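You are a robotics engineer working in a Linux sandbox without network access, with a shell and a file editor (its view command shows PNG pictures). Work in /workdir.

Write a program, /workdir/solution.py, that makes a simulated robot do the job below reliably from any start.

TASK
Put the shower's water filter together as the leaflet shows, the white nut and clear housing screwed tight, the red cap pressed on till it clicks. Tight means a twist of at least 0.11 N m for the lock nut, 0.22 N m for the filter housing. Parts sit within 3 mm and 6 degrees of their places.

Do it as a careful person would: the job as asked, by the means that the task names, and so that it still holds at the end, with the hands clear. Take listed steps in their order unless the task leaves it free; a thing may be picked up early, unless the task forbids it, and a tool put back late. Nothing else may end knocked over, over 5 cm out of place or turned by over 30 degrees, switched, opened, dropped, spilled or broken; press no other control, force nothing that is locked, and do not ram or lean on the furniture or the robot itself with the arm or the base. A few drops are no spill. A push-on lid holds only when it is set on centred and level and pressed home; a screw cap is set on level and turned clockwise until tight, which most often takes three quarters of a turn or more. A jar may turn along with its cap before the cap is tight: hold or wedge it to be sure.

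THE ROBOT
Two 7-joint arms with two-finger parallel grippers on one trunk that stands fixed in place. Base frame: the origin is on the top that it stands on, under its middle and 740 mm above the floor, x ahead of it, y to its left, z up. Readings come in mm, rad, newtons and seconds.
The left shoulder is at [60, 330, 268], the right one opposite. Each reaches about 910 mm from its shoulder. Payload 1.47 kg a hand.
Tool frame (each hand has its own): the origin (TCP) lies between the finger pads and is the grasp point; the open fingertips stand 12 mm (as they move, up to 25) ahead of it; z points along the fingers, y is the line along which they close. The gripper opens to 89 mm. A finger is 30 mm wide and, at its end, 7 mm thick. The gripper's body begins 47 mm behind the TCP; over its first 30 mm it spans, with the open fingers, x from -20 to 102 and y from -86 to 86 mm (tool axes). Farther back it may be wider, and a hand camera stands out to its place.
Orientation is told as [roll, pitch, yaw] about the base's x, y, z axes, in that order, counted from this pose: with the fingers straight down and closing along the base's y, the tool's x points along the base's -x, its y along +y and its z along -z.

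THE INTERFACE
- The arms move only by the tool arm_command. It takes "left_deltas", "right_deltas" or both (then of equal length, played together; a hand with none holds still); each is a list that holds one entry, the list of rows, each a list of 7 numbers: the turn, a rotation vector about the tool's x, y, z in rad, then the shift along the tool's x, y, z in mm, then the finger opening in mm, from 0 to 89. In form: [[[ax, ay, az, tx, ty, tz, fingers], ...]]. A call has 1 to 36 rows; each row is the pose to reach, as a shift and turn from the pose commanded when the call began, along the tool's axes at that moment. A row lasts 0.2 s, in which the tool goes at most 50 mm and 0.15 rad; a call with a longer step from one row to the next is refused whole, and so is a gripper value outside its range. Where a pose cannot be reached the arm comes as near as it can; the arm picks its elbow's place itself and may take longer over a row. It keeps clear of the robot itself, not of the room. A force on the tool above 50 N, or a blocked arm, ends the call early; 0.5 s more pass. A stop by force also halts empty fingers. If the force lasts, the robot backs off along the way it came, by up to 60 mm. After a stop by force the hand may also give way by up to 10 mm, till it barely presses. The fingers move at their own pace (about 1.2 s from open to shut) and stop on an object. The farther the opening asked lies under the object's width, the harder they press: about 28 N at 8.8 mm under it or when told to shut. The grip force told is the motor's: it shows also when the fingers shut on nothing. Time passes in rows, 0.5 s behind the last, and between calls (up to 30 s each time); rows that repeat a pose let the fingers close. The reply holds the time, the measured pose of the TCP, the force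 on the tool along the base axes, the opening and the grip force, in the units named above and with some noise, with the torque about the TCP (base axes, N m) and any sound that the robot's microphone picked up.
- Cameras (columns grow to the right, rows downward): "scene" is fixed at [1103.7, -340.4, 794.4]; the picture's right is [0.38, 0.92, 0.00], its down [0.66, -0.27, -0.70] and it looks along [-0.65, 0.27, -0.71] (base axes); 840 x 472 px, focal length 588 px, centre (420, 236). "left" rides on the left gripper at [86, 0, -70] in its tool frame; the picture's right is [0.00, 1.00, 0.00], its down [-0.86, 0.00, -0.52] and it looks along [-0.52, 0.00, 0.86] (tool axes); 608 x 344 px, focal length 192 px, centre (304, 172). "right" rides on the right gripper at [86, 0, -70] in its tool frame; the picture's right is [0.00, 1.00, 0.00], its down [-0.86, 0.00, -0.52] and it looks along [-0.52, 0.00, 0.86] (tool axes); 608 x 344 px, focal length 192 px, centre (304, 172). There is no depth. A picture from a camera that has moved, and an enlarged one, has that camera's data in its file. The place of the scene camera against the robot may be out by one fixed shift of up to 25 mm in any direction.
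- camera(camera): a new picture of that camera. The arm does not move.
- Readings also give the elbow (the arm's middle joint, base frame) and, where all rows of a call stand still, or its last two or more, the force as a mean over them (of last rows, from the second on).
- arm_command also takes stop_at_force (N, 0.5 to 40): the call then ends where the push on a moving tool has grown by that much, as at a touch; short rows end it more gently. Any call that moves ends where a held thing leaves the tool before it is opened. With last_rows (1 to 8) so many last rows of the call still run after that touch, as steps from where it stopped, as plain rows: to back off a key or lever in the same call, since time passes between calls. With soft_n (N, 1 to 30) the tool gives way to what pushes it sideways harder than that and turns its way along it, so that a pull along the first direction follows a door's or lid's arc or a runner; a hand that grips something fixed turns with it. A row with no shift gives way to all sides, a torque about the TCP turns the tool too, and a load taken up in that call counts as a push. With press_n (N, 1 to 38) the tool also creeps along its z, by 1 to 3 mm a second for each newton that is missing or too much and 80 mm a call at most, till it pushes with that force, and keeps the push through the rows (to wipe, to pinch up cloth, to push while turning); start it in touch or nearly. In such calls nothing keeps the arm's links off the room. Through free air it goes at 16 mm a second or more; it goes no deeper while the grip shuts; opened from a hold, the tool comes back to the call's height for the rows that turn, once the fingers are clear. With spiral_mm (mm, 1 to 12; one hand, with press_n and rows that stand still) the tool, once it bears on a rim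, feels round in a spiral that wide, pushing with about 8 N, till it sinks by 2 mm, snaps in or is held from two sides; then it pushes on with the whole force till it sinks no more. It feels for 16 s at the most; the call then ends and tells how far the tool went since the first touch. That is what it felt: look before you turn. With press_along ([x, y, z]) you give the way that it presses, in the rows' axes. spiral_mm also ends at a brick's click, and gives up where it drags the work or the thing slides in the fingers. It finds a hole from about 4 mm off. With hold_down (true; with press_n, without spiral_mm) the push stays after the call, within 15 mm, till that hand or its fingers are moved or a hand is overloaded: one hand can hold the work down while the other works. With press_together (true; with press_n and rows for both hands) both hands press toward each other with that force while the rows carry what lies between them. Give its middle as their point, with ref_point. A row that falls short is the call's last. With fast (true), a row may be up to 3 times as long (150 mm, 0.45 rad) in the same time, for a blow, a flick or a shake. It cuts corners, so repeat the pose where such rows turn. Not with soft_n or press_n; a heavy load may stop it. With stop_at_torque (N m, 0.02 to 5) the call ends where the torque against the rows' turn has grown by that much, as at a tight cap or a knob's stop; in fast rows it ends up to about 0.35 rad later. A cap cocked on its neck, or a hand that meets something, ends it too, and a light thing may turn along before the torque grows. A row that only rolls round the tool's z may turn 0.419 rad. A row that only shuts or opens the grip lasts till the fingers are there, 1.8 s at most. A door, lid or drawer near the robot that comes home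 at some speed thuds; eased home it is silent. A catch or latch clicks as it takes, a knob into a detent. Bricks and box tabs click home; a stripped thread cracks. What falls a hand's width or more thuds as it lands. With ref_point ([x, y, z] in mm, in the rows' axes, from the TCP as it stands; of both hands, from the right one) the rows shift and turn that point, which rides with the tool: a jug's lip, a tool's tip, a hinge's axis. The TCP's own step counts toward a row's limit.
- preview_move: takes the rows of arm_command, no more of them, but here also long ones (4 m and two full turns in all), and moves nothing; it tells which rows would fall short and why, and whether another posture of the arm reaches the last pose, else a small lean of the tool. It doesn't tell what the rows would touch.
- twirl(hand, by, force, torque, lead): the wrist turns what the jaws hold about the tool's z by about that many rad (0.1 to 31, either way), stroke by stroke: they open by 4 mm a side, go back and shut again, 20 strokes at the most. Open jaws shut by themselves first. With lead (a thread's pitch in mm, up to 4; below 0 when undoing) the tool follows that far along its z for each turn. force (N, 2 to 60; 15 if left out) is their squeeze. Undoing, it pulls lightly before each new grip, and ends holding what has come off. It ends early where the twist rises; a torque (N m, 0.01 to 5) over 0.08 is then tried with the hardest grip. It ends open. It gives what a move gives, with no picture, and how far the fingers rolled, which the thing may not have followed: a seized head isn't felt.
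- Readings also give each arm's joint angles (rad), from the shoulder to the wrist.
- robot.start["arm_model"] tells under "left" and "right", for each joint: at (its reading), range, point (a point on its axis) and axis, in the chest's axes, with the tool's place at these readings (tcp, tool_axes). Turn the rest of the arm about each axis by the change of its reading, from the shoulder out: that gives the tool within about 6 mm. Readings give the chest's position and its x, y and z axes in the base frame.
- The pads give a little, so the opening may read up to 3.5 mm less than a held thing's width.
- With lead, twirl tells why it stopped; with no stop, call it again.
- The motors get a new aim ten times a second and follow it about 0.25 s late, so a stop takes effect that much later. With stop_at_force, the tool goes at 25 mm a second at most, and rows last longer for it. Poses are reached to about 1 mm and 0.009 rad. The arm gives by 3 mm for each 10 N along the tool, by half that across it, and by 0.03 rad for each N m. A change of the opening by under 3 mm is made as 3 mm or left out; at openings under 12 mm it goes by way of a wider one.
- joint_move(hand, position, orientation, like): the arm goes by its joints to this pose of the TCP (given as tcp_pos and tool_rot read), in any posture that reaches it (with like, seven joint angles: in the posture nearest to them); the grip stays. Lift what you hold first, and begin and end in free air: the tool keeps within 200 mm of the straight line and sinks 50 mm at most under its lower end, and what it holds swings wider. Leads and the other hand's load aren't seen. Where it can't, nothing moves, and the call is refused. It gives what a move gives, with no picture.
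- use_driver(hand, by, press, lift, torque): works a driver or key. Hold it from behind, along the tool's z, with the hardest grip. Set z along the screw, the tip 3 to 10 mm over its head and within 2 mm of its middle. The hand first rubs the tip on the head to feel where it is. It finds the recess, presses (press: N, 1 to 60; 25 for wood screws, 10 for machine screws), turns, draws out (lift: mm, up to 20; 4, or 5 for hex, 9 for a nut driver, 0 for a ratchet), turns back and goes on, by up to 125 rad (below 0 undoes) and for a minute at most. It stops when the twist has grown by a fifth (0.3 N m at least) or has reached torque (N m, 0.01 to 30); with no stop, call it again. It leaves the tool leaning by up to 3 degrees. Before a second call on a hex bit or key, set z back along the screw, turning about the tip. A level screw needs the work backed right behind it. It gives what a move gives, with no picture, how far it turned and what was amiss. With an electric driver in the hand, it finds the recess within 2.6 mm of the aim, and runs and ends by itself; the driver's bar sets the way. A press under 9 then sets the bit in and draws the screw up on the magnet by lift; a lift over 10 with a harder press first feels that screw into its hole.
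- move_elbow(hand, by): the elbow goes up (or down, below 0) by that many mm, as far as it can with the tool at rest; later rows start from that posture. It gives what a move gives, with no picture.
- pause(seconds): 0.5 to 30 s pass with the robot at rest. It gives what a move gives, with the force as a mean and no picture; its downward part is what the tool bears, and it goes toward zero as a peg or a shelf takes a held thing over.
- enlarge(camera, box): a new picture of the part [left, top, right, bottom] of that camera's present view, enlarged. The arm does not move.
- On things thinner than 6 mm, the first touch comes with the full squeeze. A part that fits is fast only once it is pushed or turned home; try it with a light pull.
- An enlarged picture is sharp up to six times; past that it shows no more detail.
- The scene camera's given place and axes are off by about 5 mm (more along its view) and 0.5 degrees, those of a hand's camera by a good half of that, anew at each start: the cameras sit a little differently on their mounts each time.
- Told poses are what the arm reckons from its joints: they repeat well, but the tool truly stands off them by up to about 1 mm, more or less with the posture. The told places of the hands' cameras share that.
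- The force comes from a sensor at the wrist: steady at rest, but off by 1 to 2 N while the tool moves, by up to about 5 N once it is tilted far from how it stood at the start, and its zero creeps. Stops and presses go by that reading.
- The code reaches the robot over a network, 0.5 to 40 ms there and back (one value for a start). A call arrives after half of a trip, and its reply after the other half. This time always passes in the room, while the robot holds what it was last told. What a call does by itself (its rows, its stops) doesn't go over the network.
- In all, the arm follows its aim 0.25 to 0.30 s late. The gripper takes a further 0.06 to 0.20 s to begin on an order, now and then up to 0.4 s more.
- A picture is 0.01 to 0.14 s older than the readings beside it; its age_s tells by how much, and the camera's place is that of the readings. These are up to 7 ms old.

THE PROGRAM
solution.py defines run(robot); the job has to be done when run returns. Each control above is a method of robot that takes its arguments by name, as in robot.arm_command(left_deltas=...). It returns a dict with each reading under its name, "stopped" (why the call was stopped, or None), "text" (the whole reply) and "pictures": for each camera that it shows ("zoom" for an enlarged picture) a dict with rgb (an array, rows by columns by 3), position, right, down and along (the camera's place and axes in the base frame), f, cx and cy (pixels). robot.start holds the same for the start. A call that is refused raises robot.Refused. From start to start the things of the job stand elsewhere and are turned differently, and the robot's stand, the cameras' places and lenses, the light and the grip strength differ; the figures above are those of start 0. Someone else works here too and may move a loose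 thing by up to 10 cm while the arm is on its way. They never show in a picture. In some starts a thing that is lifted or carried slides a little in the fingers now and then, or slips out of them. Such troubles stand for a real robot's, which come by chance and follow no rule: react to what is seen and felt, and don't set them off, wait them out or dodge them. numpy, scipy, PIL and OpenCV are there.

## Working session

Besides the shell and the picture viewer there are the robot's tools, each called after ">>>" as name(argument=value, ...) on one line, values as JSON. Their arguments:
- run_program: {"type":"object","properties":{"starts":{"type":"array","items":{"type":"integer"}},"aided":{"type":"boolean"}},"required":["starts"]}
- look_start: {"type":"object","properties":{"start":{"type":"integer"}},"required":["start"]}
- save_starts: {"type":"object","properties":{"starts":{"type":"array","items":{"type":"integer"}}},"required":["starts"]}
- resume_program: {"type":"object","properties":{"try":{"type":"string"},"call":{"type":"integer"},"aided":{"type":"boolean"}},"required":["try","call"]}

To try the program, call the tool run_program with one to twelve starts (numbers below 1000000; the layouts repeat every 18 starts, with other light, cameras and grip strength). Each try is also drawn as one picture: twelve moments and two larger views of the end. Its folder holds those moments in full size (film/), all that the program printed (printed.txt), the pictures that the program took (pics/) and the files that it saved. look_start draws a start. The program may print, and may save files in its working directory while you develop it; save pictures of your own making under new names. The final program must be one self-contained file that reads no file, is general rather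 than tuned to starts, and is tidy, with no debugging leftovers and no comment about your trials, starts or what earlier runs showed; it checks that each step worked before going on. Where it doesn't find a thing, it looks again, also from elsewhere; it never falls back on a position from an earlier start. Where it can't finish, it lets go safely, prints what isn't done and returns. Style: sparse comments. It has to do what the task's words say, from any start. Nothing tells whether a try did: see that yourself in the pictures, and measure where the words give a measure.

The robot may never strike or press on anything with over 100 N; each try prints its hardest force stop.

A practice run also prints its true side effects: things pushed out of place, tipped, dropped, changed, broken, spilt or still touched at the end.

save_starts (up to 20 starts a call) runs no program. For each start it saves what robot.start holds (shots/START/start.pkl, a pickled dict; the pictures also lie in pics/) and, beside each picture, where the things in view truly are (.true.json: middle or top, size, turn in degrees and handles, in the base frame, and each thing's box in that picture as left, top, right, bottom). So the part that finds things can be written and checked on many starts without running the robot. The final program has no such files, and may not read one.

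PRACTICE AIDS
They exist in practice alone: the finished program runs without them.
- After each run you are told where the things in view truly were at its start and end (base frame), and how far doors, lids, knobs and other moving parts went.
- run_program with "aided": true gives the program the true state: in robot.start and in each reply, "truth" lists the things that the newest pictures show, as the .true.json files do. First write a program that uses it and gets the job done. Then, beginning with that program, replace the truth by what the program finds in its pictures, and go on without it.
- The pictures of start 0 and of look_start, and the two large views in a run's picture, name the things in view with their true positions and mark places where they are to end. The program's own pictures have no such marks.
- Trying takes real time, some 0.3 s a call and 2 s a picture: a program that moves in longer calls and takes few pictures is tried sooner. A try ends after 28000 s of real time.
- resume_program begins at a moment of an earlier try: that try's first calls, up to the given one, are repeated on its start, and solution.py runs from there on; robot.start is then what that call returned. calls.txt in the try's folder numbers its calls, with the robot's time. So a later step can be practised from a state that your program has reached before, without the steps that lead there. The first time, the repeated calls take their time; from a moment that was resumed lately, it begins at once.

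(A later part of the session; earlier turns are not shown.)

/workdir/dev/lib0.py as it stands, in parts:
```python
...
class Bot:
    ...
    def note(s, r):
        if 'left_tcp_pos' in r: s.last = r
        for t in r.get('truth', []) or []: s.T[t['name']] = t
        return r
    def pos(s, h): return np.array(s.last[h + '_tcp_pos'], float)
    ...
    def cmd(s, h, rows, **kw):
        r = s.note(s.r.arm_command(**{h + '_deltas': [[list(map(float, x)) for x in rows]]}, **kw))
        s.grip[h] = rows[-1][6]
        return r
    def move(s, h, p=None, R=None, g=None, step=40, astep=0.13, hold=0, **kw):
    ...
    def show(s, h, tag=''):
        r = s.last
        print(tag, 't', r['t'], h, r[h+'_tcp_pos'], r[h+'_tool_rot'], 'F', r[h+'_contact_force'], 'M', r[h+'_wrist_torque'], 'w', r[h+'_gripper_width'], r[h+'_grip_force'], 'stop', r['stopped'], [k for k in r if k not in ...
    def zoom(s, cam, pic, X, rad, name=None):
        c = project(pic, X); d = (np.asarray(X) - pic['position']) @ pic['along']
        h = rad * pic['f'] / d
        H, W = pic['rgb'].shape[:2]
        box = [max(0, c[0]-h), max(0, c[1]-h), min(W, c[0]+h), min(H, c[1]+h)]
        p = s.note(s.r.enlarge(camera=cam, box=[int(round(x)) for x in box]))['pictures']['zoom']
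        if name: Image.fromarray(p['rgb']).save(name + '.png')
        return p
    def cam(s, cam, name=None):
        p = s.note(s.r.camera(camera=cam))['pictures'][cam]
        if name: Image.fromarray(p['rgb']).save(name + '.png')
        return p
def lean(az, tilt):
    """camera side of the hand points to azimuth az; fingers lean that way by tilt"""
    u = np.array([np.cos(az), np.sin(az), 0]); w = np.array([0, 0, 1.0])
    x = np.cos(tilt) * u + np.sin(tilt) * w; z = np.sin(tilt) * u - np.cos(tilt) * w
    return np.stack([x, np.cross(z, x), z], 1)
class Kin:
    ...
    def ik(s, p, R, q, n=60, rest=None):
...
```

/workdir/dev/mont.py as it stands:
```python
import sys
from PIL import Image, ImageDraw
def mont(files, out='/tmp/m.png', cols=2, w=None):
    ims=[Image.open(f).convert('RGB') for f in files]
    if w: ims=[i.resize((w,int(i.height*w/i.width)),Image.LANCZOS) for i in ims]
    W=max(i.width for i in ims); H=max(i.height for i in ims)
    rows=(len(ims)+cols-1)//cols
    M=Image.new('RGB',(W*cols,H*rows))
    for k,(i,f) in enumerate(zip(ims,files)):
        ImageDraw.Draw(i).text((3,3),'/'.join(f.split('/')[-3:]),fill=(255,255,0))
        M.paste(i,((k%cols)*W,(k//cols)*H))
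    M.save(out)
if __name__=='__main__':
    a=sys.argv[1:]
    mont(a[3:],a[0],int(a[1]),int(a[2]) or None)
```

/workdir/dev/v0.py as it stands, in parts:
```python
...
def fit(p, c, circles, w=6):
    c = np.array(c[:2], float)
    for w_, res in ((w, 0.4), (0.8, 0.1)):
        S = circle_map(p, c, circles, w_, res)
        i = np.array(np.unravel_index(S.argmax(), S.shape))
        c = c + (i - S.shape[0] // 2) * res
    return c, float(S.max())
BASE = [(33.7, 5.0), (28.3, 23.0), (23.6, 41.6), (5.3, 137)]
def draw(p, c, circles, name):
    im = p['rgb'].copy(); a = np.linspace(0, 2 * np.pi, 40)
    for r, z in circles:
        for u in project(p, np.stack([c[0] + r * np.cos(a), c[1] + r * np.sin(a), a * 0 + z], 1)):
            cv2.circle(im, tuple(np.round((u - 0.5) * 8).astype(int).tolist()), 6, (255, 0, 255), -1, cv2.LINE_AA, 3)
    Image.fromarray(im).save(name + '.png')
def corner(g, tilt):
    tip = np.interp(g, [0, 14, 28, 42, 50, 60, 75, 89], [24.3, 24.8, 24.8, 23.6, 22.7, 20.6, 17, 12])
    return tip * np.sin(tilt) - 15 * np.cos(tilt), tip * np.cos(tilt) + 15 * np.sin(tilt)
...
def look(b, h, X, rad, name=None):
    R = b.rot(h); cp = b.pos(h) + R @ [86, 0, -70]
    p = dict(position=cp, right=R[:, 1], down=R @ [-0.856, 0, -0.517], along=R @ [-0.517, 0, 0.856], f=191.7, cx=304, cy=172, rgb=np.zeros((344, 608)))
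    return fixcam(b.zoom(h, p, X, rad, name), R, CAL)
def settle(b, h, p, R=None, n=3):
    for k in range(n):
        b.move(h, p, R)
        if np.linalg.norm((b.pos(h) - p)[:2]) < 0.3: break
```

>>> resume_program(try="007_start3", call=7, aided=true)

```text
start 3: the program ran to its end; ended at 40 s after 28 calls; force stops 0; side effects: none; picture: runs/009_start3/film.png
truly, at the start (base frame, mm): water filter base middle [460.0, -146.0, 69.0], turned 72.0 degrees; sealing ring middle [660.0, -216.0, 14.0], turned 90.0 degrees; steel strainer middle [325.0, -140.0, 9.0], turned 90.0 degrees; gold cartridge middle [199.0, -300.0, 10.0], turned -11.0 degrees; orange cartridge middle [250.0, -140.0, 14.0], turned 90.0 degrees; black cartridge middle [325.0, -220.0, 14.0], turned 90.0 degrees; sediment pad middle [118.0, -75.0, 5.0], turned 72.0 degrees; lock nut middle [635.0, -135.0, 12.0], turned 90.0 degrees; filter housing middle [772.0, -160.0, 73.0], turned 90.0 degrees; dust cap middle [698.0, -135.0, 12.0], turned 90.0 degrees; small red t-shirt middle [296.0, 146.0, 11.0], its own corners (two of the hem, then the upper outer ends) [[269.0, 255.0, 12.0], [343.0, 255.0, 8.0], [362.0, 176.0, 9.0], [231.0, 174.0, 11.0]], the middle of its top edge [291.0, 258.0, 8.0], 27% lying open; filter leaflet middle [650.0, 124.0, 133.0], turned 12.0 degrees; filter layer tray middle [250.0, -180.0, 7.0], turned 0.0 degrees
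truly, at the end (base frame, mm): water filter base middle [460.0, -146.0, 69.0], turned 72.0 degrees; sealing ring middle [460.0, -145.0, 27.0], turned 92.0 degrees; steel strainer middle [325.0, -140.0, 9.0], turned 90.0 degrees; gold cartridge middle [199.0, -300.0, 10.0], turned -11.0 degrees; orange cartridge middle [250.0, -140.0, 14.0], turned 90.0 degrees; black cartridge middle [325.0, -220.0, 14.0], turned 90.0 degrees; sediment pad middle [118.0, -75.0, 5.0], turned 72.0 degrees; lock nut middle [635.0, -135.0, 12.0], turned 90.0 degrees; filter housing middle [772.0, -160.0, 73.0], turned 90.0 degrees; dust cap middle [698.0, -135.0, 12.0], turned 90.0 degrees; filter layer tray middle [250.0, -180.0, 7.0], turned 0.0 degrees; filter housing tray middle [710.0, -180.0, 7.0], turned 0.0 degrees; small red t-shirt middle [296.0, 146.0, 11.0], its own corners (two of the hem, then the upper outer ends) [[269.0, 255.0, 12.0], [343.0, 255.0, 8.0], [362.0, 176.0, 9.0], [231.0, 174.0, 11.0]], the middle of its top edge [291.0, 258.0, 8.0], 27% lying open; filter leaflet middle [650.0, 124.0, 133.0], turned 12.0 degrees
[ 659.8 -216.9] 0.6395044326782227
 t 18.4 r [656.0, -243.7, 40.9] [0.004, 0.691, -3.14] F [0.0, -0.1, 0.0] M [0.02, 0.01, 0.02] w 15.5 0.0  [] 
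 t 20.1 r [656.0, -243.7, 40.9] [0.004, 0.691, -3.14] F [0.1, 0.1, 0.0] M [0.0, 0.01, 0.0] w 4.7 20.8  [] 
 t 21.1 r [655.2, -243.8, 80.9] [-0.003, 0.703, -3.136] F [-0.1, 0.2, 0.0] M [-0.01, 0.03, -0.02] w 4.7 21.0  [] 
{'name': 'sealing ring', 'centre': [659.0, -216.0, 56.0], 'size': [58.0, 57.0, 6.0], 'yaw': 91.0, 'tilt': 4, 'foot_top_z': [51.0, 61.0]}
[ 459.  -145.9] 0.47827276587486267
[ 380.29689586 -145.6         155.71449058] {'name': 'sealing ring', 'centre': [380.0, -144.0, 158.0], 'size': [58.0, 57.0, 6.0], 'yaw': 91.0, 'tilt': 4, 'foot_top_z': [153.0, 163.0]}
[-0.2  2.5] 0.4592691957950592
 t 31.1 r [454.6, -175.0, 79.0] [-0.004, 0.703, -3.142] F [0.1, 0.0, -0.2] M [0.0, 0.01, 0.01] w 4.7 20.9  [] 
 t 33.4 r [455.0, -174.6, 78.8] [-0.002, 0.703, -3.142] F [0.2, 0.2, -0.1] M [-0.03, 0.02, -0.02] w 4.7 21.3  [] 
 t 36.3 r [454.9, -175.1, 70.3] [0.0, 0.696, -3.138] F [0.0, 0.9, 0.9] M [-0.08, 0.04, -0.07] w 4.7 20.9 stopped in row 11 (right hand): the force on the tool changed by as mu [] 
[ 458.99689586 -146.2          43.41449058]
{'name': 'sealing ring', 'centre': [459.0, -147.0, 47.0], 'size': [58.0, 57.0, 6.0], 'yaw': 91.0, 'tilt': 4, 'foot_top_z': [41.0, 52.0]}
 t 38.3 r [454.9, -175.3, 70.6] [0.0, 0.698, -3.14] F [0.4, -0.2, 1.7] M [-0.07, 0.02, -0.05] w 13.7 0.1  [] 
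{'name': 'sealing ring', 'centre': [460.0, -145.0, 27.0], 'size': [58.0, 57.0, 6.0], 'yaw': 92.0, 'tilt': 0, 'foot_top_z': [24.0, 30.0]}
{'name': 'sealing ring', 'centre': [460.0, -145.0, 27.0], 'size': [58.0, 57.0, 6.0], 'yaw': 92.0, 'tilt': 0, 'foot_top_z': [24.0, 30.0]}
```

```bash
cd /workdir; python3 dev/mont.py /tmp/m.png 3 520 runs/009_start3/a[1-9].png runs/009_start3/b1.png
```

```text
(no output)
```

View /tmp/m.png

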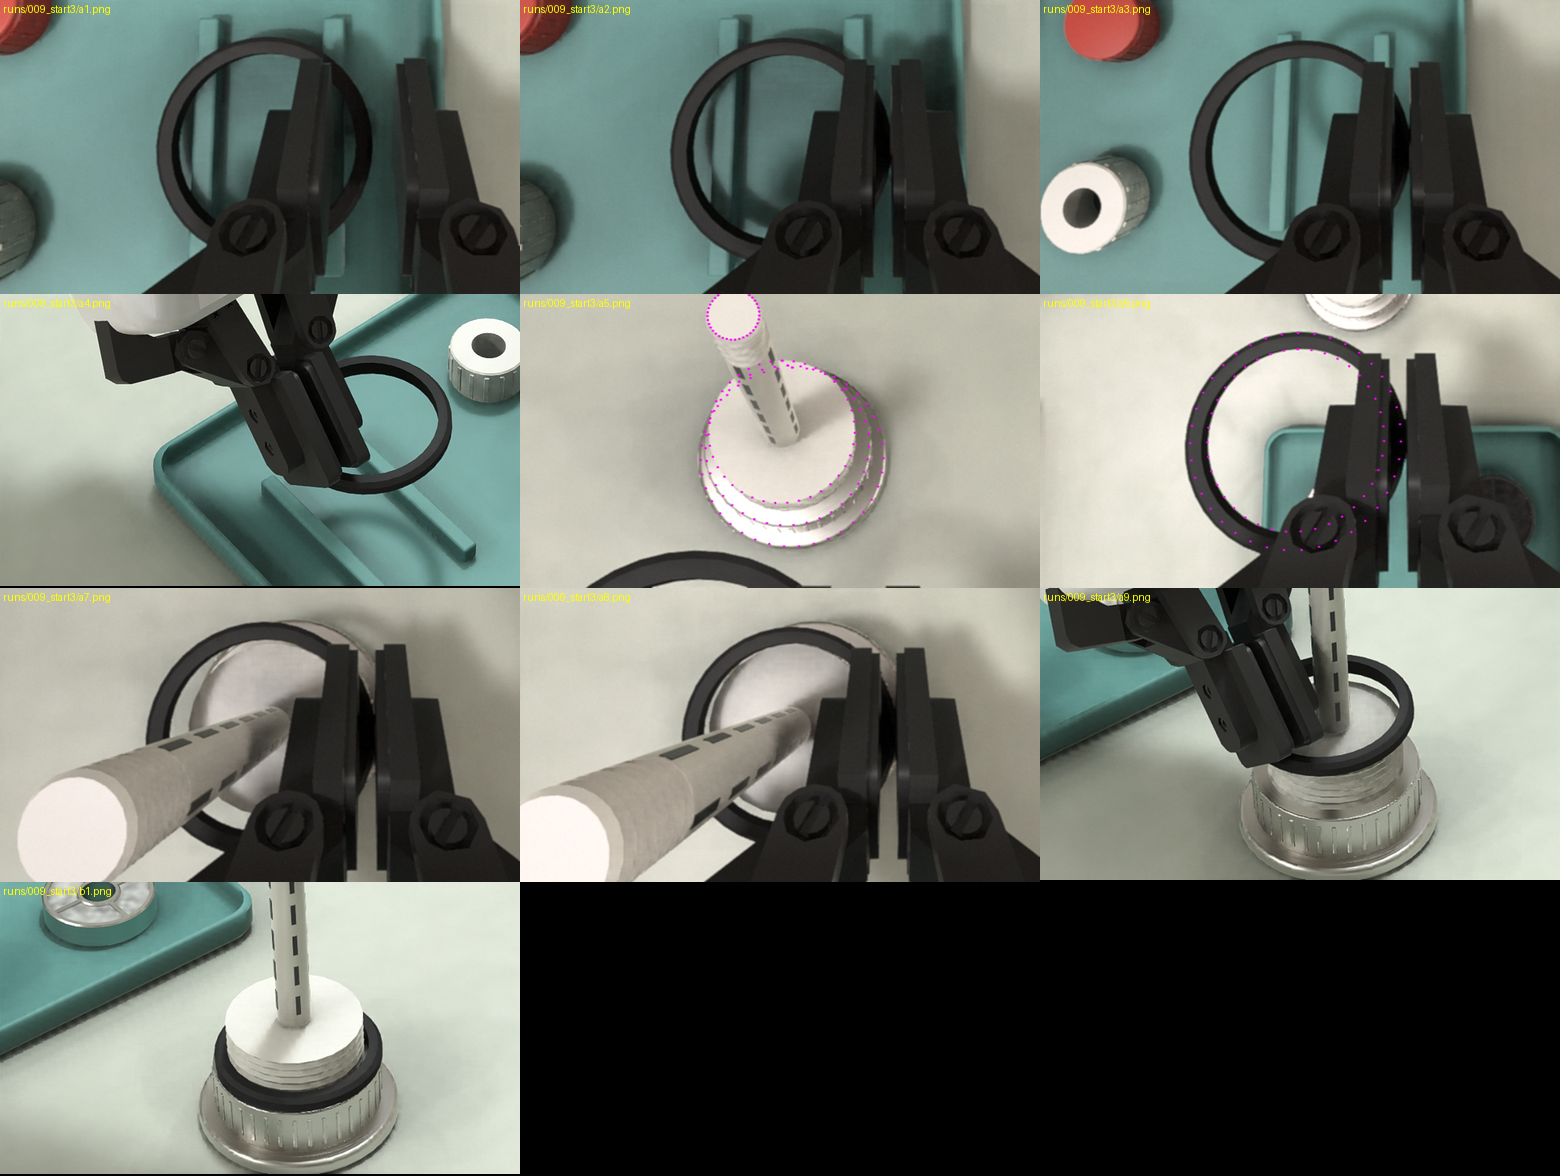

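```bash
cd /workdir; tail -2 runs/009_start3/calls.txt; cat >> dev/v0.py <<'EOF'
def solve(b, h, p, R):
    if not hasattr(b, 'kin'): b.kin = {k: Kin(b.r.start, k) for k in ('left', 'right')}
    k = b.kin[h]; a = np.arctan2(p[1] - k.P[0][1], p[0] - k.P[0][0]) * k.A[0][2]
    best = None; rng = np.random.default_rng(0)
    rest = np.array([a, 0, 0, 2.2, 0, 0.6, 0.])
    for i in range(12):
        s = rest + (rng.normal(size=7) * [.5, .3, .5, .3, .7, .4, 1.5] if i else 0)
        q = k.ik(np.asarray(p, float), R, s, 60, rest)
        if q is not None:
            c = np.sum(((q - rest) * [1, .5, 1, .5, .7, .5, .3]) ** 2)
            if best is None or c < best[0]: best = c, q
    return best[1]
def go(b, h, p, R):
    return b.jm(h, p, R, solve(b, h, p, R))
EOF
cat > dev/e6.py <<'EOF'
def run(robot):
    b = Bot(robot); sc = b.cam('scene')
    B = np.array([460, -146, 0.]); h = 'right'; tilt = 0.7
    top = 42
    b.move(h, b.pos(h) + [0, 0, 30])
    for n, az in [('steel strainer', -1.57), ('gold cartridge', -2.2), ('orange cartridge', -1.57), ('black cartridge', -1.57), ('sediment pad', 3.0)]:
        t = b.T[n]; c = np.array(t['centre']); z0, z1 = t['foot_top_z']; H = z1 - z0
        R = lean(az, tilt); u = np.array([np.cos(az), np.sin(az), 0])
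        go(b, h, [c[0], c[1], 210], R)
        b.move(h, [c[0], c[1], 90], R, g=54); b.show(h, n)
        C = lambda z: [(6.4, z), (8.1, z), (19.45, z), (21.05, z)]
        p = look(b, h, c, 30); c2, s = fit(p, c, C(z1)); print(c2, s)
        cu, cw = corner(42, tilt); cw += 1.2
        tgt = np.r_[c2, z0 + (1.5 if H < 15 else 5) + cw] - u * (cu + 1)
        b.move(h, tgt + [0, 0, 10], R, stop_at_force=4); b.move(h, tgt, R, stop_at_force=4); b.show(h)
        b.move(h, g=0, hold=2); b.show(h)
        off = np.r_[c2, z1] - b.pos(h)
        b.move(h, np.r_[tgt[:2], 210], R); b.show(h); print(b.T[n])
        az = 0.3; R2 = lean(az, tilt); u = np.array([np.cos(az), np.sin(az), 0]); off = R2 @ R.T @ off; R = R2
        go(b, h, np.r_[B[:2], 210] - u * 70, R)
        b.move(h, np.r_[B[:2], 145 + H] - off - u * 70, R)
        CB = BASE if top == 42 else [BASE[0], BASE[3]] + C(top)[2:]
        p = look(b, h, B + [0, 0, 60], 50); B2, s = fit(p, B, CB); print(B2, s); draw(p, B2, CB, n[:3] + '1')
        X = b.pos(h) + off
        p = look(b, h, X, 30); c3, s = fit(p, X, C(X[2])); print(c3 - X[:2], s)
        off[:2] = c3 - b.pos(h)[:2]
        b.move(h, np.r_[B2, 143 + H] - off, R); settle(b, h, np.r_[B2, 141 + H] - off, R); b.show(h); print(np.r_[B2, 141 + H] - off, b.T[n]['centre'], b.T[n]['tilt'])
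        look(b, h, np.r_[B2, 141 + H], 25, n[:3] + '2')
        b.move(h, np.r_[B2, top + H - 3] - off, R, step=5, stop_at_force=3); b.show(h); print(b.pos(h) + off, top + H)
        b.move(h, g=54, hold=1); b.show(h); print(b.T[n], b.T['water filter base']['centre'])
        b.move(h, np.r_[b.pos(h)[:2], 210], R); top += H
    b.zoom('scene', sc, B + [0, 0, 80], 80, 'b1')
EOF
cat dev/lib0.py dev/v0.py dev/e6.py > solution.py
```

```text
34 39.8 s arm_command
35 39.8 s enlarge
```

>>> resume_program(try="009_start3", call=35, aided=true)

```text
start 3: the program ran to its end; ended at 174 s after 98 calls; force stops 0; side effects: none; picture: runs/010_start3/film.png
truly, at the start (base frame, mm): water filter base middle [460.0, -146.0, 69.0], turned 72.0 degrees; sealing ring middle [660.0, -216.0, 14.0], turned 90.0 degrees; steel strainer middle [325.0, -140.0, 9.0], turned 90.0 degrees; gold cartridge middle [199.0, -300.0, 10.0], turned -11.0 degrees; orange cartridge middle [250.0, -140.0, 14.0], turned 90.0 degrees; black cartridge middle [325.0, -220.0, 14.0], turned 90.0 degrees; sediment pad middle [118.0, -75.0, 5.0], turned 72.0 degrees; lock nut middle [635.0, -135.0, 12.0], turned 90.0 degrees; filter housing middle [772.0, -160.0, 73.0], turned 90.0 degrees; dust cap middle [698.0, -135.0, 12.0], turned 90.0 degrees; small red t-shirt middle [296.0, 146.0, 11.0], its own corners (two of the hem, then the upper outer ends) [[269.0, 255.0, 12.0], [343.0, 255.0, 8.0], [362.0, 176.0, 9.0], [231.0, 174.0, 11.0]], the middle of its top edge [291.0, 258.0, 8.0], 27% lying open; filter leaflet middle [650.0, 124.0, 133.0], turned 12.0 degrees; filter layer tray middle [250.0, -180.0, 7.0], turned 0.0 degrees
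truly, at the end (base frame, mm): water filter base middle [461.0, -144.0, 69.0], turned 72.0 degrees; sealing ring middle [462.0, -144.0, 27.0], turned 92.0 degrees; steel strainer middle [461.0, -144.0, 47.0], turned -163.0 degrees; gold cartridge middle [461.0, -144.0, 62.0], turned 132.0 degrees; orange cartridge middle [462.0, -144.0, 82.0], turned -163.0 degrees; black cartridge middle [461.0, -145.0, 102.0], turned -163.0 degrees; sediment pad middle [461.0, -144.0, 117.0], turned -84.0 degrees; lock nut middle [635.0, -135.0, 12.0], turned 90.0 degrees; filter housing middle [772.0, -160.0, 73.0], turned 90.0 degrees; dust cap middle [698.0, -135.0, 12.0], turned 90.0 degrees; filter layer tray middle [250.0, -180.0, 7.0], turned 0.0 degrees; filter housing tray middle [710.0, -180.0, 7.0], turned 0.0 degrees; filter leaflet middle [650.0, 124.0, 133.0], turned 12.0 degrees; small red t-shirt middle [296.0, 146.0, 11.0], its own corners (two of the hem, then the upper outer ends) [[269.0, 255.0, 12.0], [343.0, 255.0, 8.0], [362.0, 176.0, 9.0], [231.0, 174.0, 11.0]], the middle of its top edge [291.0, 258.0, 8.0], 27% lying open
 'foot_top_z': [176.0, 196.0]}
jm [ 0.35 -0.71  0.14  3.01 -0.18  0.15  0.35] [0.347, -0.712, 0.134, 3.011, -0.197, 0.148, 0.365] 3.1
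[ 459.8 -144.6] 0.5347989797592163
[-0.1  1. ] 0.6808071732521057
 t 141.7 r [455.8, -146.7, 175.0] [0.004, 0.698, -2.84] F [-0.1, 0.4, -0.1] M [-0.05, 0.0, -0.03] w 40.7 23.0  [] 
[ 455.37933794 -146.88981181  175.4       ] [461.0, -144.0, 151.0] 0
 t 144.9 r [455.3, -147.6, 125.6] [0.0, 0.703, -2.843] F [0.1, 0.3, 1.2] M [-0.1, 0.03, -0.05] w 40.7 22.9 stopped in row 11 (right hand): the force on the tool changed by as mu [] 
[ 459.72066206 -145.31018819  111.2       ] 112.0
 t 146.3 r [455.3, -147.6, 125.5] [0.0, 0.703, -2.841] F [0.1, 0.5, 0.0] M [-0.05, 0.01, -0.03] w 54.0 0.0  [] 
{'name': 'black cartridge', 'centre': [461.0, -145.0, 102.0], 'size': [43.0, 41.0, 20.0], 'yaw': -163.0, 'tilt': 0, 'foot_top_z': [92.0, 112.0]} [461.0, -144.0, 69.0]
jm [ 1.6  -0.6  -0.69  2.63  0.29  1.29 -2.06] [1.566, -0.586, -0.658, 2.623, 0.307, 1.304, -2.086] 3.6
sediment pad t 152.6 r [118.2, -75.5, 88.9] [-0.009, 0.698, -0.15] F [-0.1, -0.1, 0.0] M [0.01, -0.01, 0.0] w 54.0 0.1  [] 
[117.6 -74.3] 0.7068200707435608
 t 156.2 r [122.4, -75.9, 29.9] [-0.009, 0.698, -0.143] F [-0.1, 0.4, -0.1] M [-0.05, 0.0, 0.05] w 54.0 0.1  [] 
 t 158.0 r [122.4, -75.9, 30.0] [-0.009, 0.698, -0.143] F [-0.2, 0.3, -0.1] M [-0.03, 0.01, 0.04] w 42.5 23.1  [] 
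 t 159.6 r [122.4, -75.6, 210.0] [0.006, 0.702, -0.138] F [0.1, 1.0, 0.2] M [-0.11, -0.01, 0.1] w 42.5 22.6  [] 
{'name': 'sediment pad', 'centre': [117.0, -74.0, 185.0], 'size': [43.0, 41.0, 10.0], 'yaw': 71.0, 'tilt': 1, 'foot_top_z': [180.0, 190.0]}
jm [ 0.35 -0.71  0.14  3.01 -0.18  0.15  0.35] [0.339, -0.714, 0.154, 3.011, -0.157, 0.152, 0.342] 3.6
[ 460.  -144.7] 0.630402684211731
[-1.2  1.7] 0.6567507982254028
 t 169.1 r [456.0, -147.7, 171.0] [0.002, 0.7, -2.833] F [-0.1, 0.6, -0.3] M [-0.07, -0.03, -0.05] w 42.1 22.1  [] 
[ 456.17664591 -147.004908    171.        ] [461.0, -145.0, 146.0] 0
 t 171.5 r [456.3, -146.8, 141.6] [0.002, 0.7, -2.841] F [0.4, 0.6, -0.4] M [-0.04, 0.0, -0.03] w 42.1 22.0 stopped in row 7 (right hand): the force on the tool changed by as muc [] 
[ 460.12335409 -144.495092    121.6       ] 122.0
 t 172.8 r [456.3, -146.9, 141.5] [0.002, 0.7, -2.841] F [0.4, 0.5, -0.5] M [-0.04, 0.01, -0.03] w 54.0 0.0  [] 
{'name': 'sediment pad', 'centre': [461.0, -144.0, 117.0], 'size': [43.0, 41.0, 10.0], 'yaw': -84.0, 'tilt': 0, 'foot_top_z': [112.0, 122.0]} [461.0, -144.0, 69.0]
```

```bash
cd /workdir; head -42 runs/010_start3/printed.txt | sed -E "s/'size[^]]*\],//; s/M \[[^]]*\]//; s/stopped in row/STOP/; s/\(right hand.*//; s/'foot_top.*//" | cut -c1-140; python3 dev/mont.py /tmp/m.png 3 520 runs/010_start3/{ste,gol,bla,sed}[12].png runs/010_start3/b1.png; tail -1 runs/010_start3/calls.txt
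```

```text
jm [ 0.74 -0.03  0.18  2.17 -0.4   1.58  2.61] [0.649, -0.024, 0.272, 2.169, -0.394, 1.587, 2.606] 2.8
steel strainer t 44.5 r [324.9, -139.9, 89.8] [0.004, 0.705, 1.573] F [-0.6, 0.5, 0.4]  w 54.0 0.1  [] 
[ 324.5 -139.5] 0.6024119257926941
 t 48.0 r [324.5, -134.5, 34.2] [0.004, 0.693, 1.573] F [0.0, 0.1, 0.2]  w 54.0 0.0  [] 
 t 49.8 r [324.5, -134.4, 34.4] [0.002, 0.693, 1.573] F [-0.2, 0.1, 0.6]  w 40.7 22.1  [] 
 t 51.3 r [324.2, -134.8, 209.9] [0.002, 0.702, 1.574] F [0.0, 0.8, -0.4]  w 40.7 22.5  [] 
{'name': 'steel strainer', 'centre': [325.0, -141.0, 185.0],  'yaw': 90.0, 'tilt': 1, 
jm [ 0.35 -0.71  0.14  3.01 -0.18  0.15  0.35] [0.344, -0.714, 0.143, 3.014, -0.173, 0.147, 0.349] 3.4
[ 458.7 -145.6] 0.5903236865997314
[-0.5  0.9] 0.7441326975822449
 t 59.1 r [454.5, -148.3, 171.1] [0.002, 0.702, -2.838] F [0.2, 0.3, 0.1]  w 40.7 22.3  [] 
[ 454.32658526 -148.0032727   171.4       ] [460.0, -146.0, 146.0] 1
 t 64.3 r [454.2, -147.5, 70.9] [-0.003, 0.696, -2.842] F [0.5, 0.7, 0.9]  w 40.7 22.6 STOP 21 
[ 458.57341474 -145.0967273    50.5       ] 52.0
 t 65.7 r [454.2, -147.5, 70.8] [-0.003, 0.696, -2.842] F [0.3, 0.7, 0.1]  w 54.0 0.0  [] 
{'name': 'steel strainer', 'centre': [460.0, -144.0, 47.0],  'yaw': -163.0, 'tilt': 0, 
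jm [-0.16 -0.76  0.68  2.66  0.02  1.69  2.43] [-0.176, -0.766, 0.7, 2.658, 0.024, 1.691, 2.426] 3.2
gold cartridge t 72.3 r [198.1, -299.1, 89.9] [0.003, 0.7, 0.942] F [-0.1, 0.4, 0.2]  w 54.0 0.0  [] 
[ 199.  -299.7] 0.6616049408912659
 t 75.8 r [201.5, -295.8, 33.5] [0.003, 0.7, 0.942] F [0.3, 0.0, 0.0]  w 54.0 0.0  [] 
 t 77.6 r [202.0, -296.2, 33.6] [0.002, 0.7, 0.942] F [-0.1, 0.0, 0.4]  w 42.1 22.5  [] 
 t 79.2 r [201.0, -296.6, 210.0] [-0.005, 0.694, 0.942] F [0.1, 0.5, -0.5]  w 42.1 22.1  [] 
{'name': 'gold cartridge', 'centre': [198.0, -301.0, 187.0],  'yaw': -11.0, 'tilt': 0, 
jm [ 0.35 -0.71  0.14  3.01 -0.18  0.15  0.35] [0.358, -0.707, 0.112, 3.005, -0.232, 0.155, 0.387] 3.1
[ 458.9 -144.7] 0.5751370191574097
[-0.3  1.4] 0.6762227416038513
 t 86.7 r [455.0, -147.2, 174.4] [-0.003, 0.696, -2.845] F [0.2, 0.3, -0.6]  w 42.1 22.7  [] 
[ 454.70191665 -147.10858622  174.6       ] [460.0, -145.0, 151.0] 0
 t 91.5 r [455.8, -147.3, 84.0] [0.007, 0.7, -2.838] F [-0.1, 0.0, 0.7]  w 42.1 22.5 STOP 19 
[ 459.99808335 -144.89141378   70.4       ] 72.0
 t 92.8 r [454.5, -147.3, 84.5] [0.005, 0.7, -2.838] F [0.1, 0.0, 0.0]  w 54.4 0.0  [] 
{'name': 'gold cartridge', 'centre': [460.0, -144.0, 62.0],  'yaw': 132.0, 'tilt': 0, 
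jm [ 0.7  -0.17  0.36  2.31 -0.28  1.61  2.68] [0.642, -0.171, 0.415, 2.307, -0.271, 1.607, 2.676] 3.5
orange cartridge t 99.3 r [250.0, -140.1, 90.0] [0.002, 0.703, 1.574] F [0.0, 0.4, -0.7]  w 54.4 0.0  [] 
[ 249.4 -139.9] 0.7308422923088074
 t 102.6 r [249.9, -134.8, 38.4] [0.0, 0.7, 1.566] F [-0.1, 0.6, -0.6]  w 54.0 0.0  [] 
 t 104.8 r [249.9, -135.0, 38.3] [0.0, 0.7, 1.566] F [-0.1, 0.6, -0.4]  w 40.7 23.2  [] 
 t 106.4 r [248.1, -135.8, 210.5] [-0.001, 0.696, 1.567] F [0.0, 0.7, -0.5]  w 40.7 23.5  [] 
{'name': 'orange cartridge', 'centre': [249.0, -141.0, 186.0],  'yaw': 90.0, 'tilt': 0, 
jm [ 0.35 -0.71  0.14  3.01 -0.18  0.15  0.35] [0.342, -0.712, 0.14, 3.012, -0.206, 0.148, 0.377] 3.4
[ 459.8 -144.6] 0.5298572182655334
[-0.6  1.4] 0.6547473073005676
133 173.8 s enlarge
```

View /tmp/m.png

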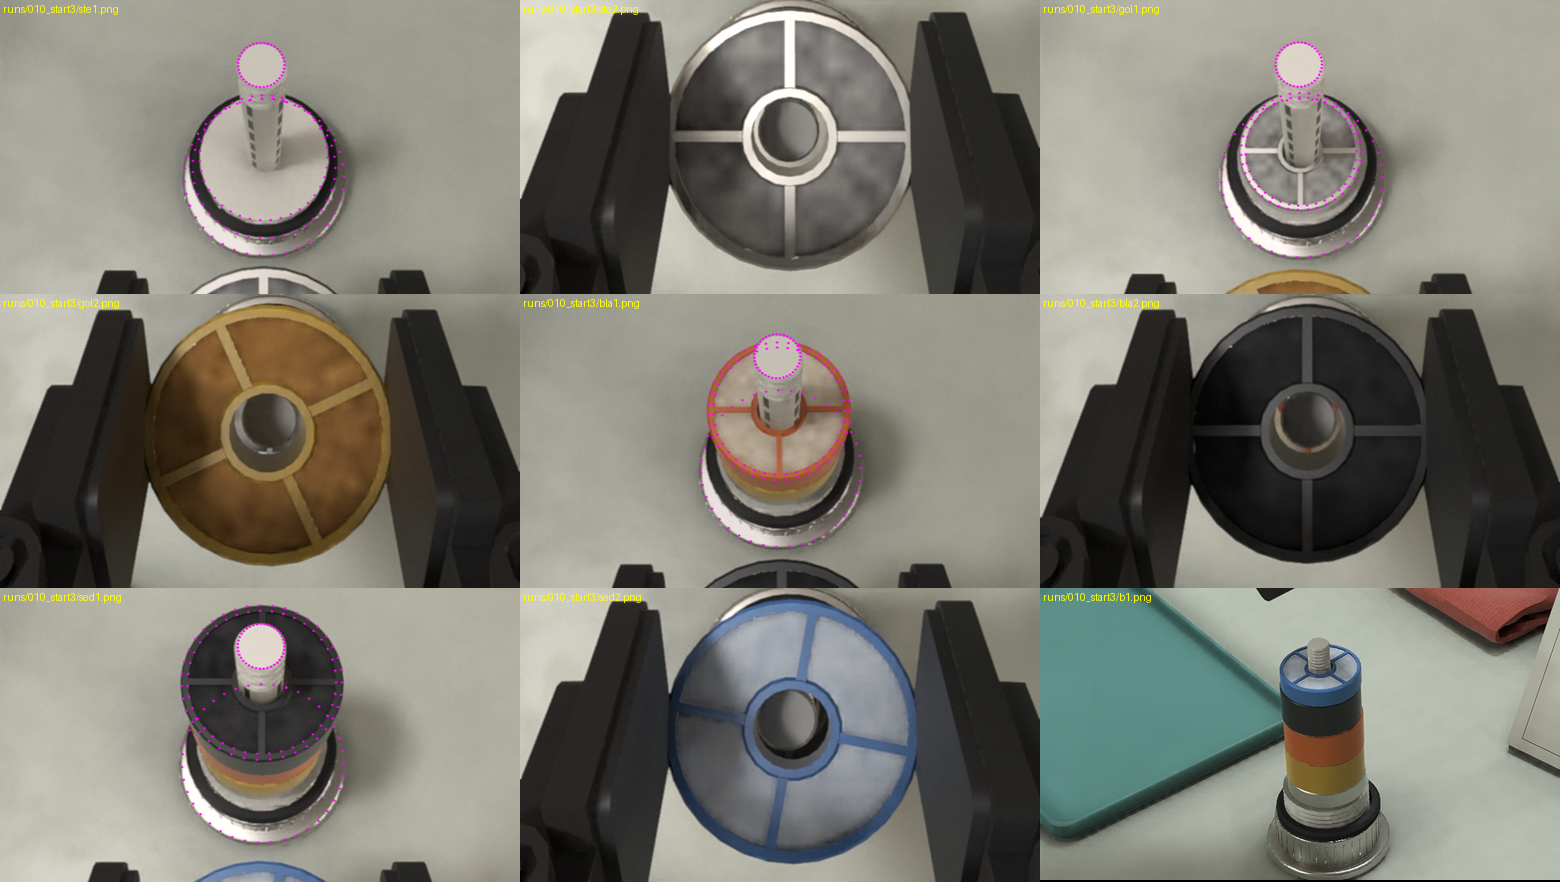

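```bash
cd /workdir; cat > dev/e7.py <<'EOF'
def T(b, n):
    t = b.T[n]; return n[:6], t['centre'], t['yaw'], t['tilt']
def run(robot):
    b = Bot(robot); sc = b.cam('scene')
    B = np.array([460, -145, 0.]); h = 'right'
    n = 'lock nut'; c = np.array(b.T[n]['centre']); az = 1.57; R = lean(az, 0)
    go(b, h, [c[0], c[1], 210], R)
    b.move(h, [c[0], c[1], 80], R, g=40); b.show(h, n)
    C = lambda z: [(6.1, z), (14.0, z)]
    p = look(b, h, c, 25); c2, s = fit(p, c, C(20)); print(c2, s)
    tgt = np.r_[c2, 4 + 3 + 24.8]
    b.move(h, tgt + [0, 0, 20], R); b.move(h, tgt, R, stop_at_force=4); b.show(h)
    b.move(h, g=0, hold=2); b.show(h)
    off = np.r_[c2, 20] - b.pos(h)
    b.move(h, np.r_[tgt[:2], 200], R); b.show(h); print(T(b, n))
    az = 0.3; R2 = lean(az, 0); u = np.array([np.cos(az), np.sin(az), 0]); off = R2 @ R.T @ off; R = R2
    go(b, h, np.r_[B[:2], 200] - u * 70, R)
    b.move(h, np.r_[B[:2], 145 + 16] - off - u * 70, R)
    CB = [BASE[0], BASE[3], (19.45, 122), (21.05, 122)]
    p = look(b, h, B + [0, 0, 100], 40); B2, s = fit(p, B, CB); print(B2, s); draw(p, B2, CB, 'a1')
    X = b.pos(h) + off
    p = look(b, h, X, 25); c3, s = fit(p, X, C(X[2])); print(c3 - X[:2], s); draw(p, c3, C(X[2]), 'a2')
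    off[:2] = c3 - b.pos(h)[:2]
    b.move(h, np.r_[B2, 143 + 16] - off, R); settle(b, h, np.r_[B2, 141 + 16] - off, R); b.show(h); print(T(b, n), T(b, 'water filter base'))
    look(b, h, np.r_[B2, 150], 25, 'a3')
    b.move(h, np.r_[B2, 136] - off, R, step=1, stop_at_force=3); b.show(h); print(b.pos(h) + off, T(b, n))
    b.zoom('scene', sc, B + [0, 0, 130], 40, 'a4')
    for k in range(4):
        r = b.note(robot.twirl(hand=h, by=12, force=15, torque=0.16, lead=2.0)); b.show(h); print(r['text'].split('\nt:')[0][:400]); 
        b.zoom('scene', sc, B + [0, 0, 130], 40, f'b{k}'); print(T(b, n), T(b, 'water filter base'))
    print(r['text'])
EOF
cat dev/lib0.py dev/v0.py dev/e7.py > solution.py
```

```text
(no output)
```

>>> resume_program(try="010_start3", call=133, aided=true)

```text
start 3: the program ran to its end; ended at 383 s after 27 calls; force stops 0; side effects: none; picture: runs/011_start3/film.png
truly, at the start (base frame, mm): water filter base middle [460.0, -146.0, 69.0], turned 72.0 degrees; sealing ring middle [660.0, -216.0, 14.0], turned 90.0 degrees; steel strainer middle [325.0, -140.0, 9.0], turned 90.0 degrees; gold cartridge middle [199.0, -300.0, 10.0], turned -11.0 degrees; orange cartridge middle [250.0, -140.0, 14.0], turned 90.0 degrees; black cartridge middle [325.0, -220.0, 14.0], turned 90.0 degrees; sediment pad middle [118.0, -75.0, 5.0], turned 72.0 degrees; lock nut middle [635.0, -135.0, 12.0], turned 90.0 degrees; filter housing middle [772.0, -160.0, 73.0], turned 90.0 degrees; dust cap middle [698.0, -135.0, 12.0], turned 90.0 degrees; small red t-shirt middle [296.0, 146.0, 11.0], its own corners (two of the hem, then the upper outer ends) [[269.0, 255.0, 12.0], [343.0, 255.0, 8.0], [362.0, 176.0, 9.0], [231.0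, 174.0, 11.0]], the middle of its top edge [291.0, 258.0, 8.0], 27% lying open; filter leaflet middle [650.0, 124.0, 133.0], turned 12.0 degrees; filter layer tray middle [250.0, -180.0, 7.0], turned 0.0 degrees
truly, at the end (base frame, mm): water filter base middle [464.0, -147.0, 69.0], turned -165.0 degrees; sealing ring middle [463.0, -147.0, 27.0], turned -146.0 degrees; steel strainer middle [464.0, -147.0, 47.0], turned -40.0 degrees; gold cartridge middle [464.0, -146.0, 62.0], turned -106.0 degrees; orange cartridge middle [464.0, -146.0, 82.0], turned -41.0 degrees; black cartridge middle [464.0, -146.0, 102.0], turned -41.0 degrees; sediment pad middle [465.0, -147.0, 117.0], turned 40.0 degrees; lock nut middle [464.0, -147.0, 130.0], turned 146.0 degrees; filter housing middle [772.0, -160.0, 73.0], turned 90.0 degrees; dust cap middle [698.0, -135.0, 12.0], turned 90.0 degrees; filter layer tray middle [250.0, -180.0, 7.0], turned 0.0 degrees; filter housing tray middle [710.0, -180.0, 7.0], turned 0.0 degrees; filter leaflet middle [650.0, 124.0, 133.0], turned 12.0 degrees; small red t-shirt middle [296.0, 146.0, 11.0], its own corners (two of the hem, then the upper outer ends) [[269.0, 255.0, 12.0], [343.0, 255.0, 8.0], [362.0, 176.0, 9.0], [231.0, 174.0, 11.0]], the middle of its top edge [291.0, 258.0, 8.0], 27% lying open
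2, -0.002]
left_contact_force: [0.6, 0.1, 0.1]
left_mean force: [0.63, 0.1, 0.14]
left_wrist_torque: [-0.01, 0.09, 0.01]
left_gripper_width: 88.9
left_grip_force: 0.0
left_joint angles: [0.52, -0.391, -0.124, 2.073, -0.045, 1.456, -2.731]
left_elbow: [8.1, 367.0, 559.0]
right_tcp_pos: [463.1, -144.4, 155.7]
right_tool_rot: [
('lock n', [465.0, -143.0, 135.0], 81.0, 0) ('water ', [465.0, -143.0, 69.0], 18.0, 0)
 t 332.2 r [462.3, -145.1, 152.6] [0.0, 0.014, 1.988] F [-0.2, 0.8, -0.5] M [-0.13, -0.03, 0.02] w 42.1 0.1  ['fingers rolled', 'strokes'] 
t: 332.2
left_tcp_pos: [399.5, 199.8, 350.2]
left_tool_rot: [-0.002, -0.002, -0.002]
left_contact_force: [0.7, 0.1, 0.2]
left_mean force: [0.81, 0.15, 0.21]
left_wrist_torque: [-0.01, 0.11, 0.01]
left_gripper_width: 88.9
left_grip_force: 0.2
left_joint angles: [0.52, -0.391, -0.124, 2.073, -0.045, 1.456, -2.731]
left_elbow: [8.1, 367.0, 559.0]
right_tcp_pos: [462.3, -145.1, 152.6]
right_tool_rot: 
('lock n', [464.0, -145.0, 131.0], 114.0, 0) ('water ', [464.0, -145.0, 69.0], 4.0, 0)
 t 382.6 r [461.7, -145.8, 152.2] [0.012, 0.014, 2.55] F [-0.3, 0.5, -0.1] M [-0.07, -0.05, 0.01] w 42.1 0.1  ['fingers rolled', 'strokes'] 
t: 382.6
left_tcp_pos: [399.5, 199.8, 350.2]
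left_tool_rot: [-0.002, -0.002, -0.002]
left_contact_force: [0.8, 0.1, 0.2]
left_mean force: [0.68, 0.12, 0.19]
left_wrist_torque: [-0.01, 0.12, 0.01]
left_gripper_width: 88.9
left_grip_force: 0.0
left_joint angles: [0.52, -0.391, -0.124, 2.073, -0.045, 1.456, -2.731]
left_elbow: [8.1, 367.0, 559.0]
right_tcp_pos: [461.7, -145.8, 152.2]
right_tool_rot: 
('lock n', [464.0, -147.0, 130.0], 146.0, 0) ('water ', [464.0, -147.0, 69.0], -165.0, 0)
t: 382.6
left_tcp_pos: [399.5, 199.8, 350.2]
left_tool_rot: [-0.002, -0.002, -0.002]
left_contact_force: [0.8, 0.1, 0.2]
left_mean force: [0.68, 0.12, 0.19]
left_wrist_torque: [-0.01, 0.12, 0.01]
left_gripper_width: 88.9
left_grip_force: 0.0
left_joint angles: [0.52, -0.391, -0.124, 2.073, -0.045, 1.456, -2.731]
left_elbow: [8.1, 367.0, 559.0]
right_tcp_pos: [461.7, -145.8, 152.2]
right_tool_rot: [0.012, 0.014, 2.55]
right_contact_force: [-0.3, 0.5, -0.1]
right_mean force: [-0.32, 0.55, 0.04]
right_wrist_torque: [-0.07, -0.05, 0.01]
right_gripper_width: 42.1
right_grip_force: 0.1
right_joint angles: [0.223, 0.009, 0.215, 2.262, -0.026, 0.874, 1.045]
right_elbow: [109.8, -307.0, 560.8]
chest position: [0.0, 0.2, 267.9]
chest axes: [[1.0, 0.0, 0.0], [0.0, 1.0, 0.0], [0.0, 0.0, 1.0]]
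fingers rolled: 12.008
strokes: 5
```

```bash
cd /workdir; grep -vE '^(left_|right_|chest|t:)' runs/011_start3/printed.txt | cut -c1-190; tail -28 runs/011_start3/calls.txt | tr '\n' ';'; python3 dev/mont.py /tmp/m.png 3 520 runs/011_start3/[ab][0-9].png
```

```text
jm [ 0.2   0.49  0.17  1.44 -0.08  1.22 -1.19] [0.164, 0.497, 0.216, 1.431, -0.112, 1.227, -1.178] 2.6
lock nut t 174.0 r [634.3, -134.9, 79.3] [0.0, 0.001, -1.571] F [-0.2, 0.7, -0.5] M [-0.12, -0.02, 0.01] w 40.0 0.2  [] 
[ 634.5 -135.7] 0.6305606365203857
 t 176.3 r [635.4, -135.1, 31.8] [0.0, 0.001, -1.572] F [0.2, 0.7, -0.4] M [-0.11, 0.04, 0.01] w 40.0 0.1  [] 
 t 178.1 r [635.5, -135.1, 31.9] [0.0, 0.001, -1.572] F [-0.1, 0.6, -0.3] M [-0.09, 0.0, 0.02] w 27.7 22.6  [] 
 t 179.7 r [633.0, -136.2, 199.1] [-0.002, 0.001, -1.571] F [-0.7, 0.4, -1.0] M [-0.07, -0.09, 0.02] w 27.7 22.8  [] 
('lock n', [633.0, -136.0, 179.0], 90.0, 0)
jm [ 0.46 -0.3  -0.    2.43 -0.    1.01  0.16] [0.447, -0.298, 0.007, 2.433, 0.007, 1.007, 0.155] 2.3
[ 461.  -143.8] 0.4859517216682434
[-0.8 -0.6] 0.478744238615036
 t 186.5 r [463.1, -143.9, 168.4] [-0.003, 0.002, -2.845] F [-0.4, 0.6, -0.2] M [-0.1, -0.06, 0.0] w 27.7 23.1  [] 
('lock n', [463.0, -144.0, 149.0], 17.0, 0) ('water ', [461.0, -144.0, 69.0], 72.0, 0)
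 t 189.3 r [462.9, -144.3, 161.4] [-0.005, 0.0, -2.845] F [-0.5, -0.2, 0.4] M [-0.02, 0.0, 0.01] w 27.7 23.0 stopped in row 11 (right hand): the force on the tool changed by as mu [] 
[ 461.23065861 -144.12266767  149.5       ] ('lock n', [463.0, -144.0, 142.0], 17.0, 0)
 t 239.6 r [462.8, -144.7, 157.4] [-0.003, 0.017, -2.276] F [-0.2, 0.7, -0.2] M [-0.09, -0.02, 0.02] w 42.1 0.1  ['fingers rolled', 'strokes'] 
('lock n', [463.0, -144.0, 138.0], 50.0, 0) ('water ', [463.0, -144.0, 69.0], 29.0, 0)
 t 281.9 r [463.1, -144.4, 155.7] [-0.007, 0.004, 1.424] F [0.1, 0.2, 0.2] M [-0.02, 0.03, 0.01] w 42.1 0.2  ['fingers rolled', 'strokes'] 
('lock n', [465.0, -143.0, 135.0], 81.0, 0) ('water ', [465.0, -143.0, 69.0], 18.0, 0)
 t 332.2 r [462.3, -145.1, 152.6] [0.0, 0.014, 1.988] F [-0.2, 0.8, -0.5] M [-0.13, -0.03, 0.02] w 42.1 0.1  ['fingers rolled', 'strokes'] 
('lock n', [464.0, -145.0, 131.0], 114.0, 0) ('water ', [464.0, -145.0, 69.0], 4.0, 0)
 t 382.6 r [461.7, -145.8, 152.2] [0.012, 0.014, 2.55] F [-0.3, 0.5, -0.1] M [-0.07, -0.05, 0.01] w 42.1 0.1  ['fingers rolled', 'strokes'] 
('lock n', [464.0, -147.0, 130.0], 146.0, 0) ('water ', [464.0, -147.0, 69.0], -165.0, 0)
fingers rolled: 12.008
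strokes: 5
133 169.8 s enlarge;134 169.9 s camera;135 172.4 s joint_move;136 174.0 s arm_command;137 174.0 s enlarge;138 175.0 s arm_command;139 176.3 s arm_command;140 178.1 s arm_command;141 179.7 s arm_command;142 182.0 s joint_move;143 182.7 s arm_command;144 182.7 s enlarge;145 183.1 s enlarge;146 184.2 s arm_command;147 184.9 s arm_command;148 185.7 s arm_command;149 186.5 s arm_command;150 186.5 s enlarge;151 189.3 s arm_command;152 189.3 s enlarge;153 239.6 s twirl;154 239.6 s enlarge;155 281.9 s twirl;156 281.9 s enlarge;157 332.2 s twirl;158 332.2 s enlarge;159 382.6 s twirl;160 382.6 s enlarge;
```

View /tmp/m.png

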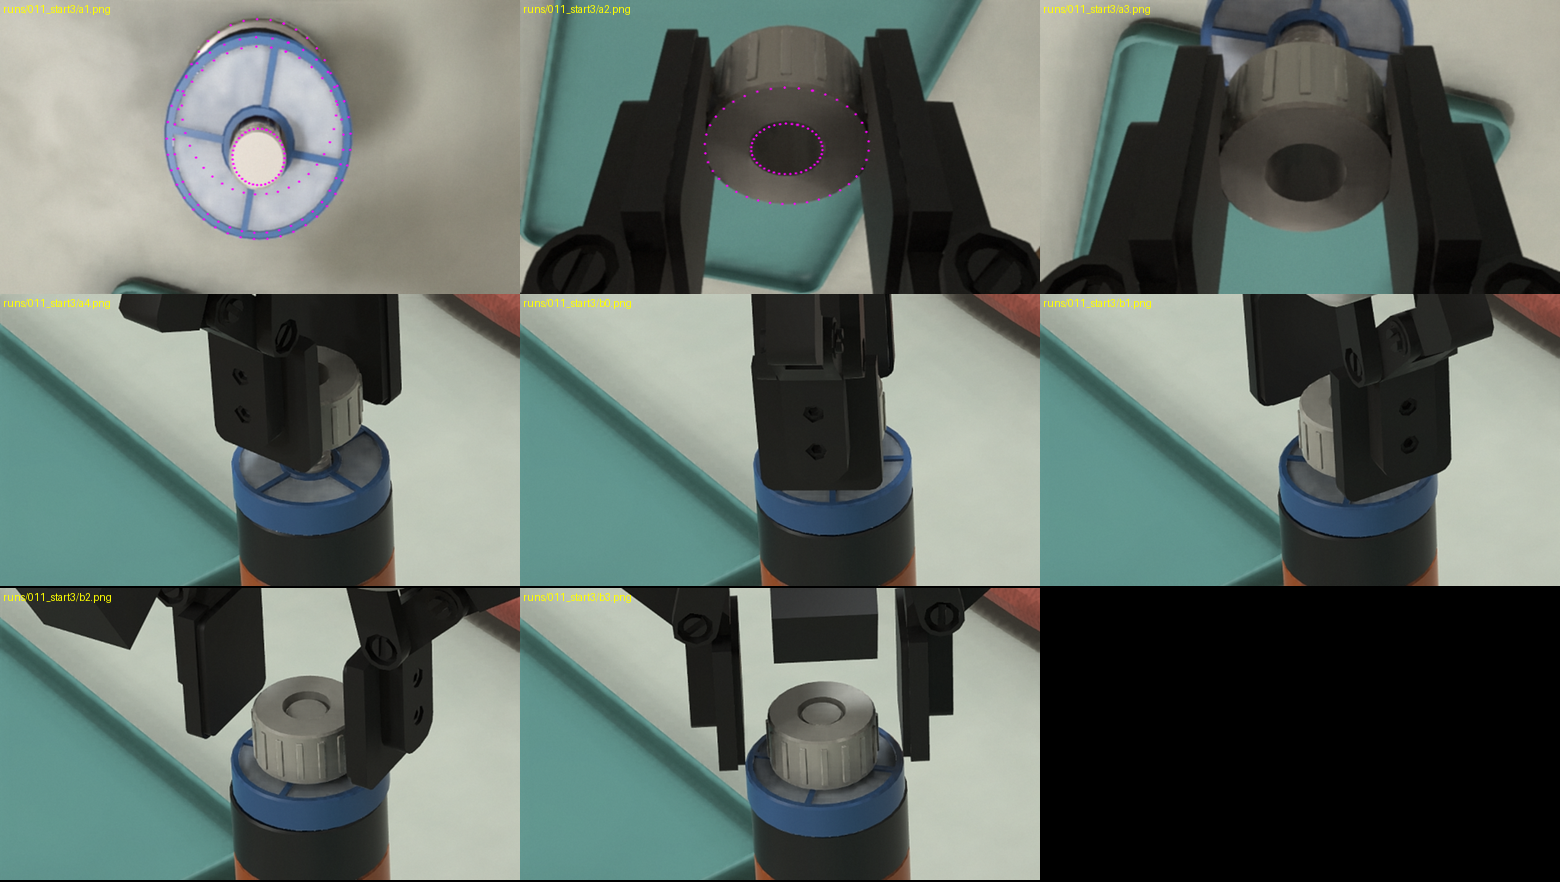

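```bash
cd /workdir; cat > dev/e8.py <<'EOF'
def T(b, n):
    t = b.T[n]; return n[:6], t['centre'], t['yaw'], t['tilt']
def turn(b, h, a, g, step=0.4, hold=0, **kw):
    n = int(np.ceil(abs(a) / step))
    rows = [[0, 0, a * k / n, 0, 0, 0, g] for k in range(1, n + 1)]
    return b.cmd(h, rows + [rows[-1]] * hold, **kw)
def run(robot):
    b = Bot(robot); sc = b.cam('scene'); h = 'right'; n = 'lock nut'
    b.grip[h] = 42
    def tr():
        b.cam('scene'); print('   ', T(b, n), T(b, 'water filter base'))
    b.move(h, b.pos(h) + [0, 0, -2.5]); tr()
    for k in range(8):
        q7 = b.last['right_joint angles'][6]
        r = turn(b, h, -2.0 if k == 0 else -3.5, 40); b.show(h); print(r["right joints allow a turn about the tool's z of"], q7, b.last['right_joint angles'][6])
        b.move(h, g=0); b.show(h)
        b.cmd(h, [[0, 0, 0, 0, 0, 0, 0]] * 4, press_n=12); b.show(h)
        r = turn(b, h, 3.5, 0, step=0.2, press_n=12, stop_at_torque=0.08); b.show(h); tr()
        if r['stopped']: break
        b.move(h, g=40); b.show(h)
    print(r['stopped'])
    for k in range(14):
        r = turn(b, h, 0.06, 0, step=0.02, hold=2, press_n=20); b.show(h)
        if k % 3 == 2: tr()
    tr()
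EOF
cat dev/lib0.py dev/v0.py dev/e8.py > solution.py
```

```text
(no output)
```

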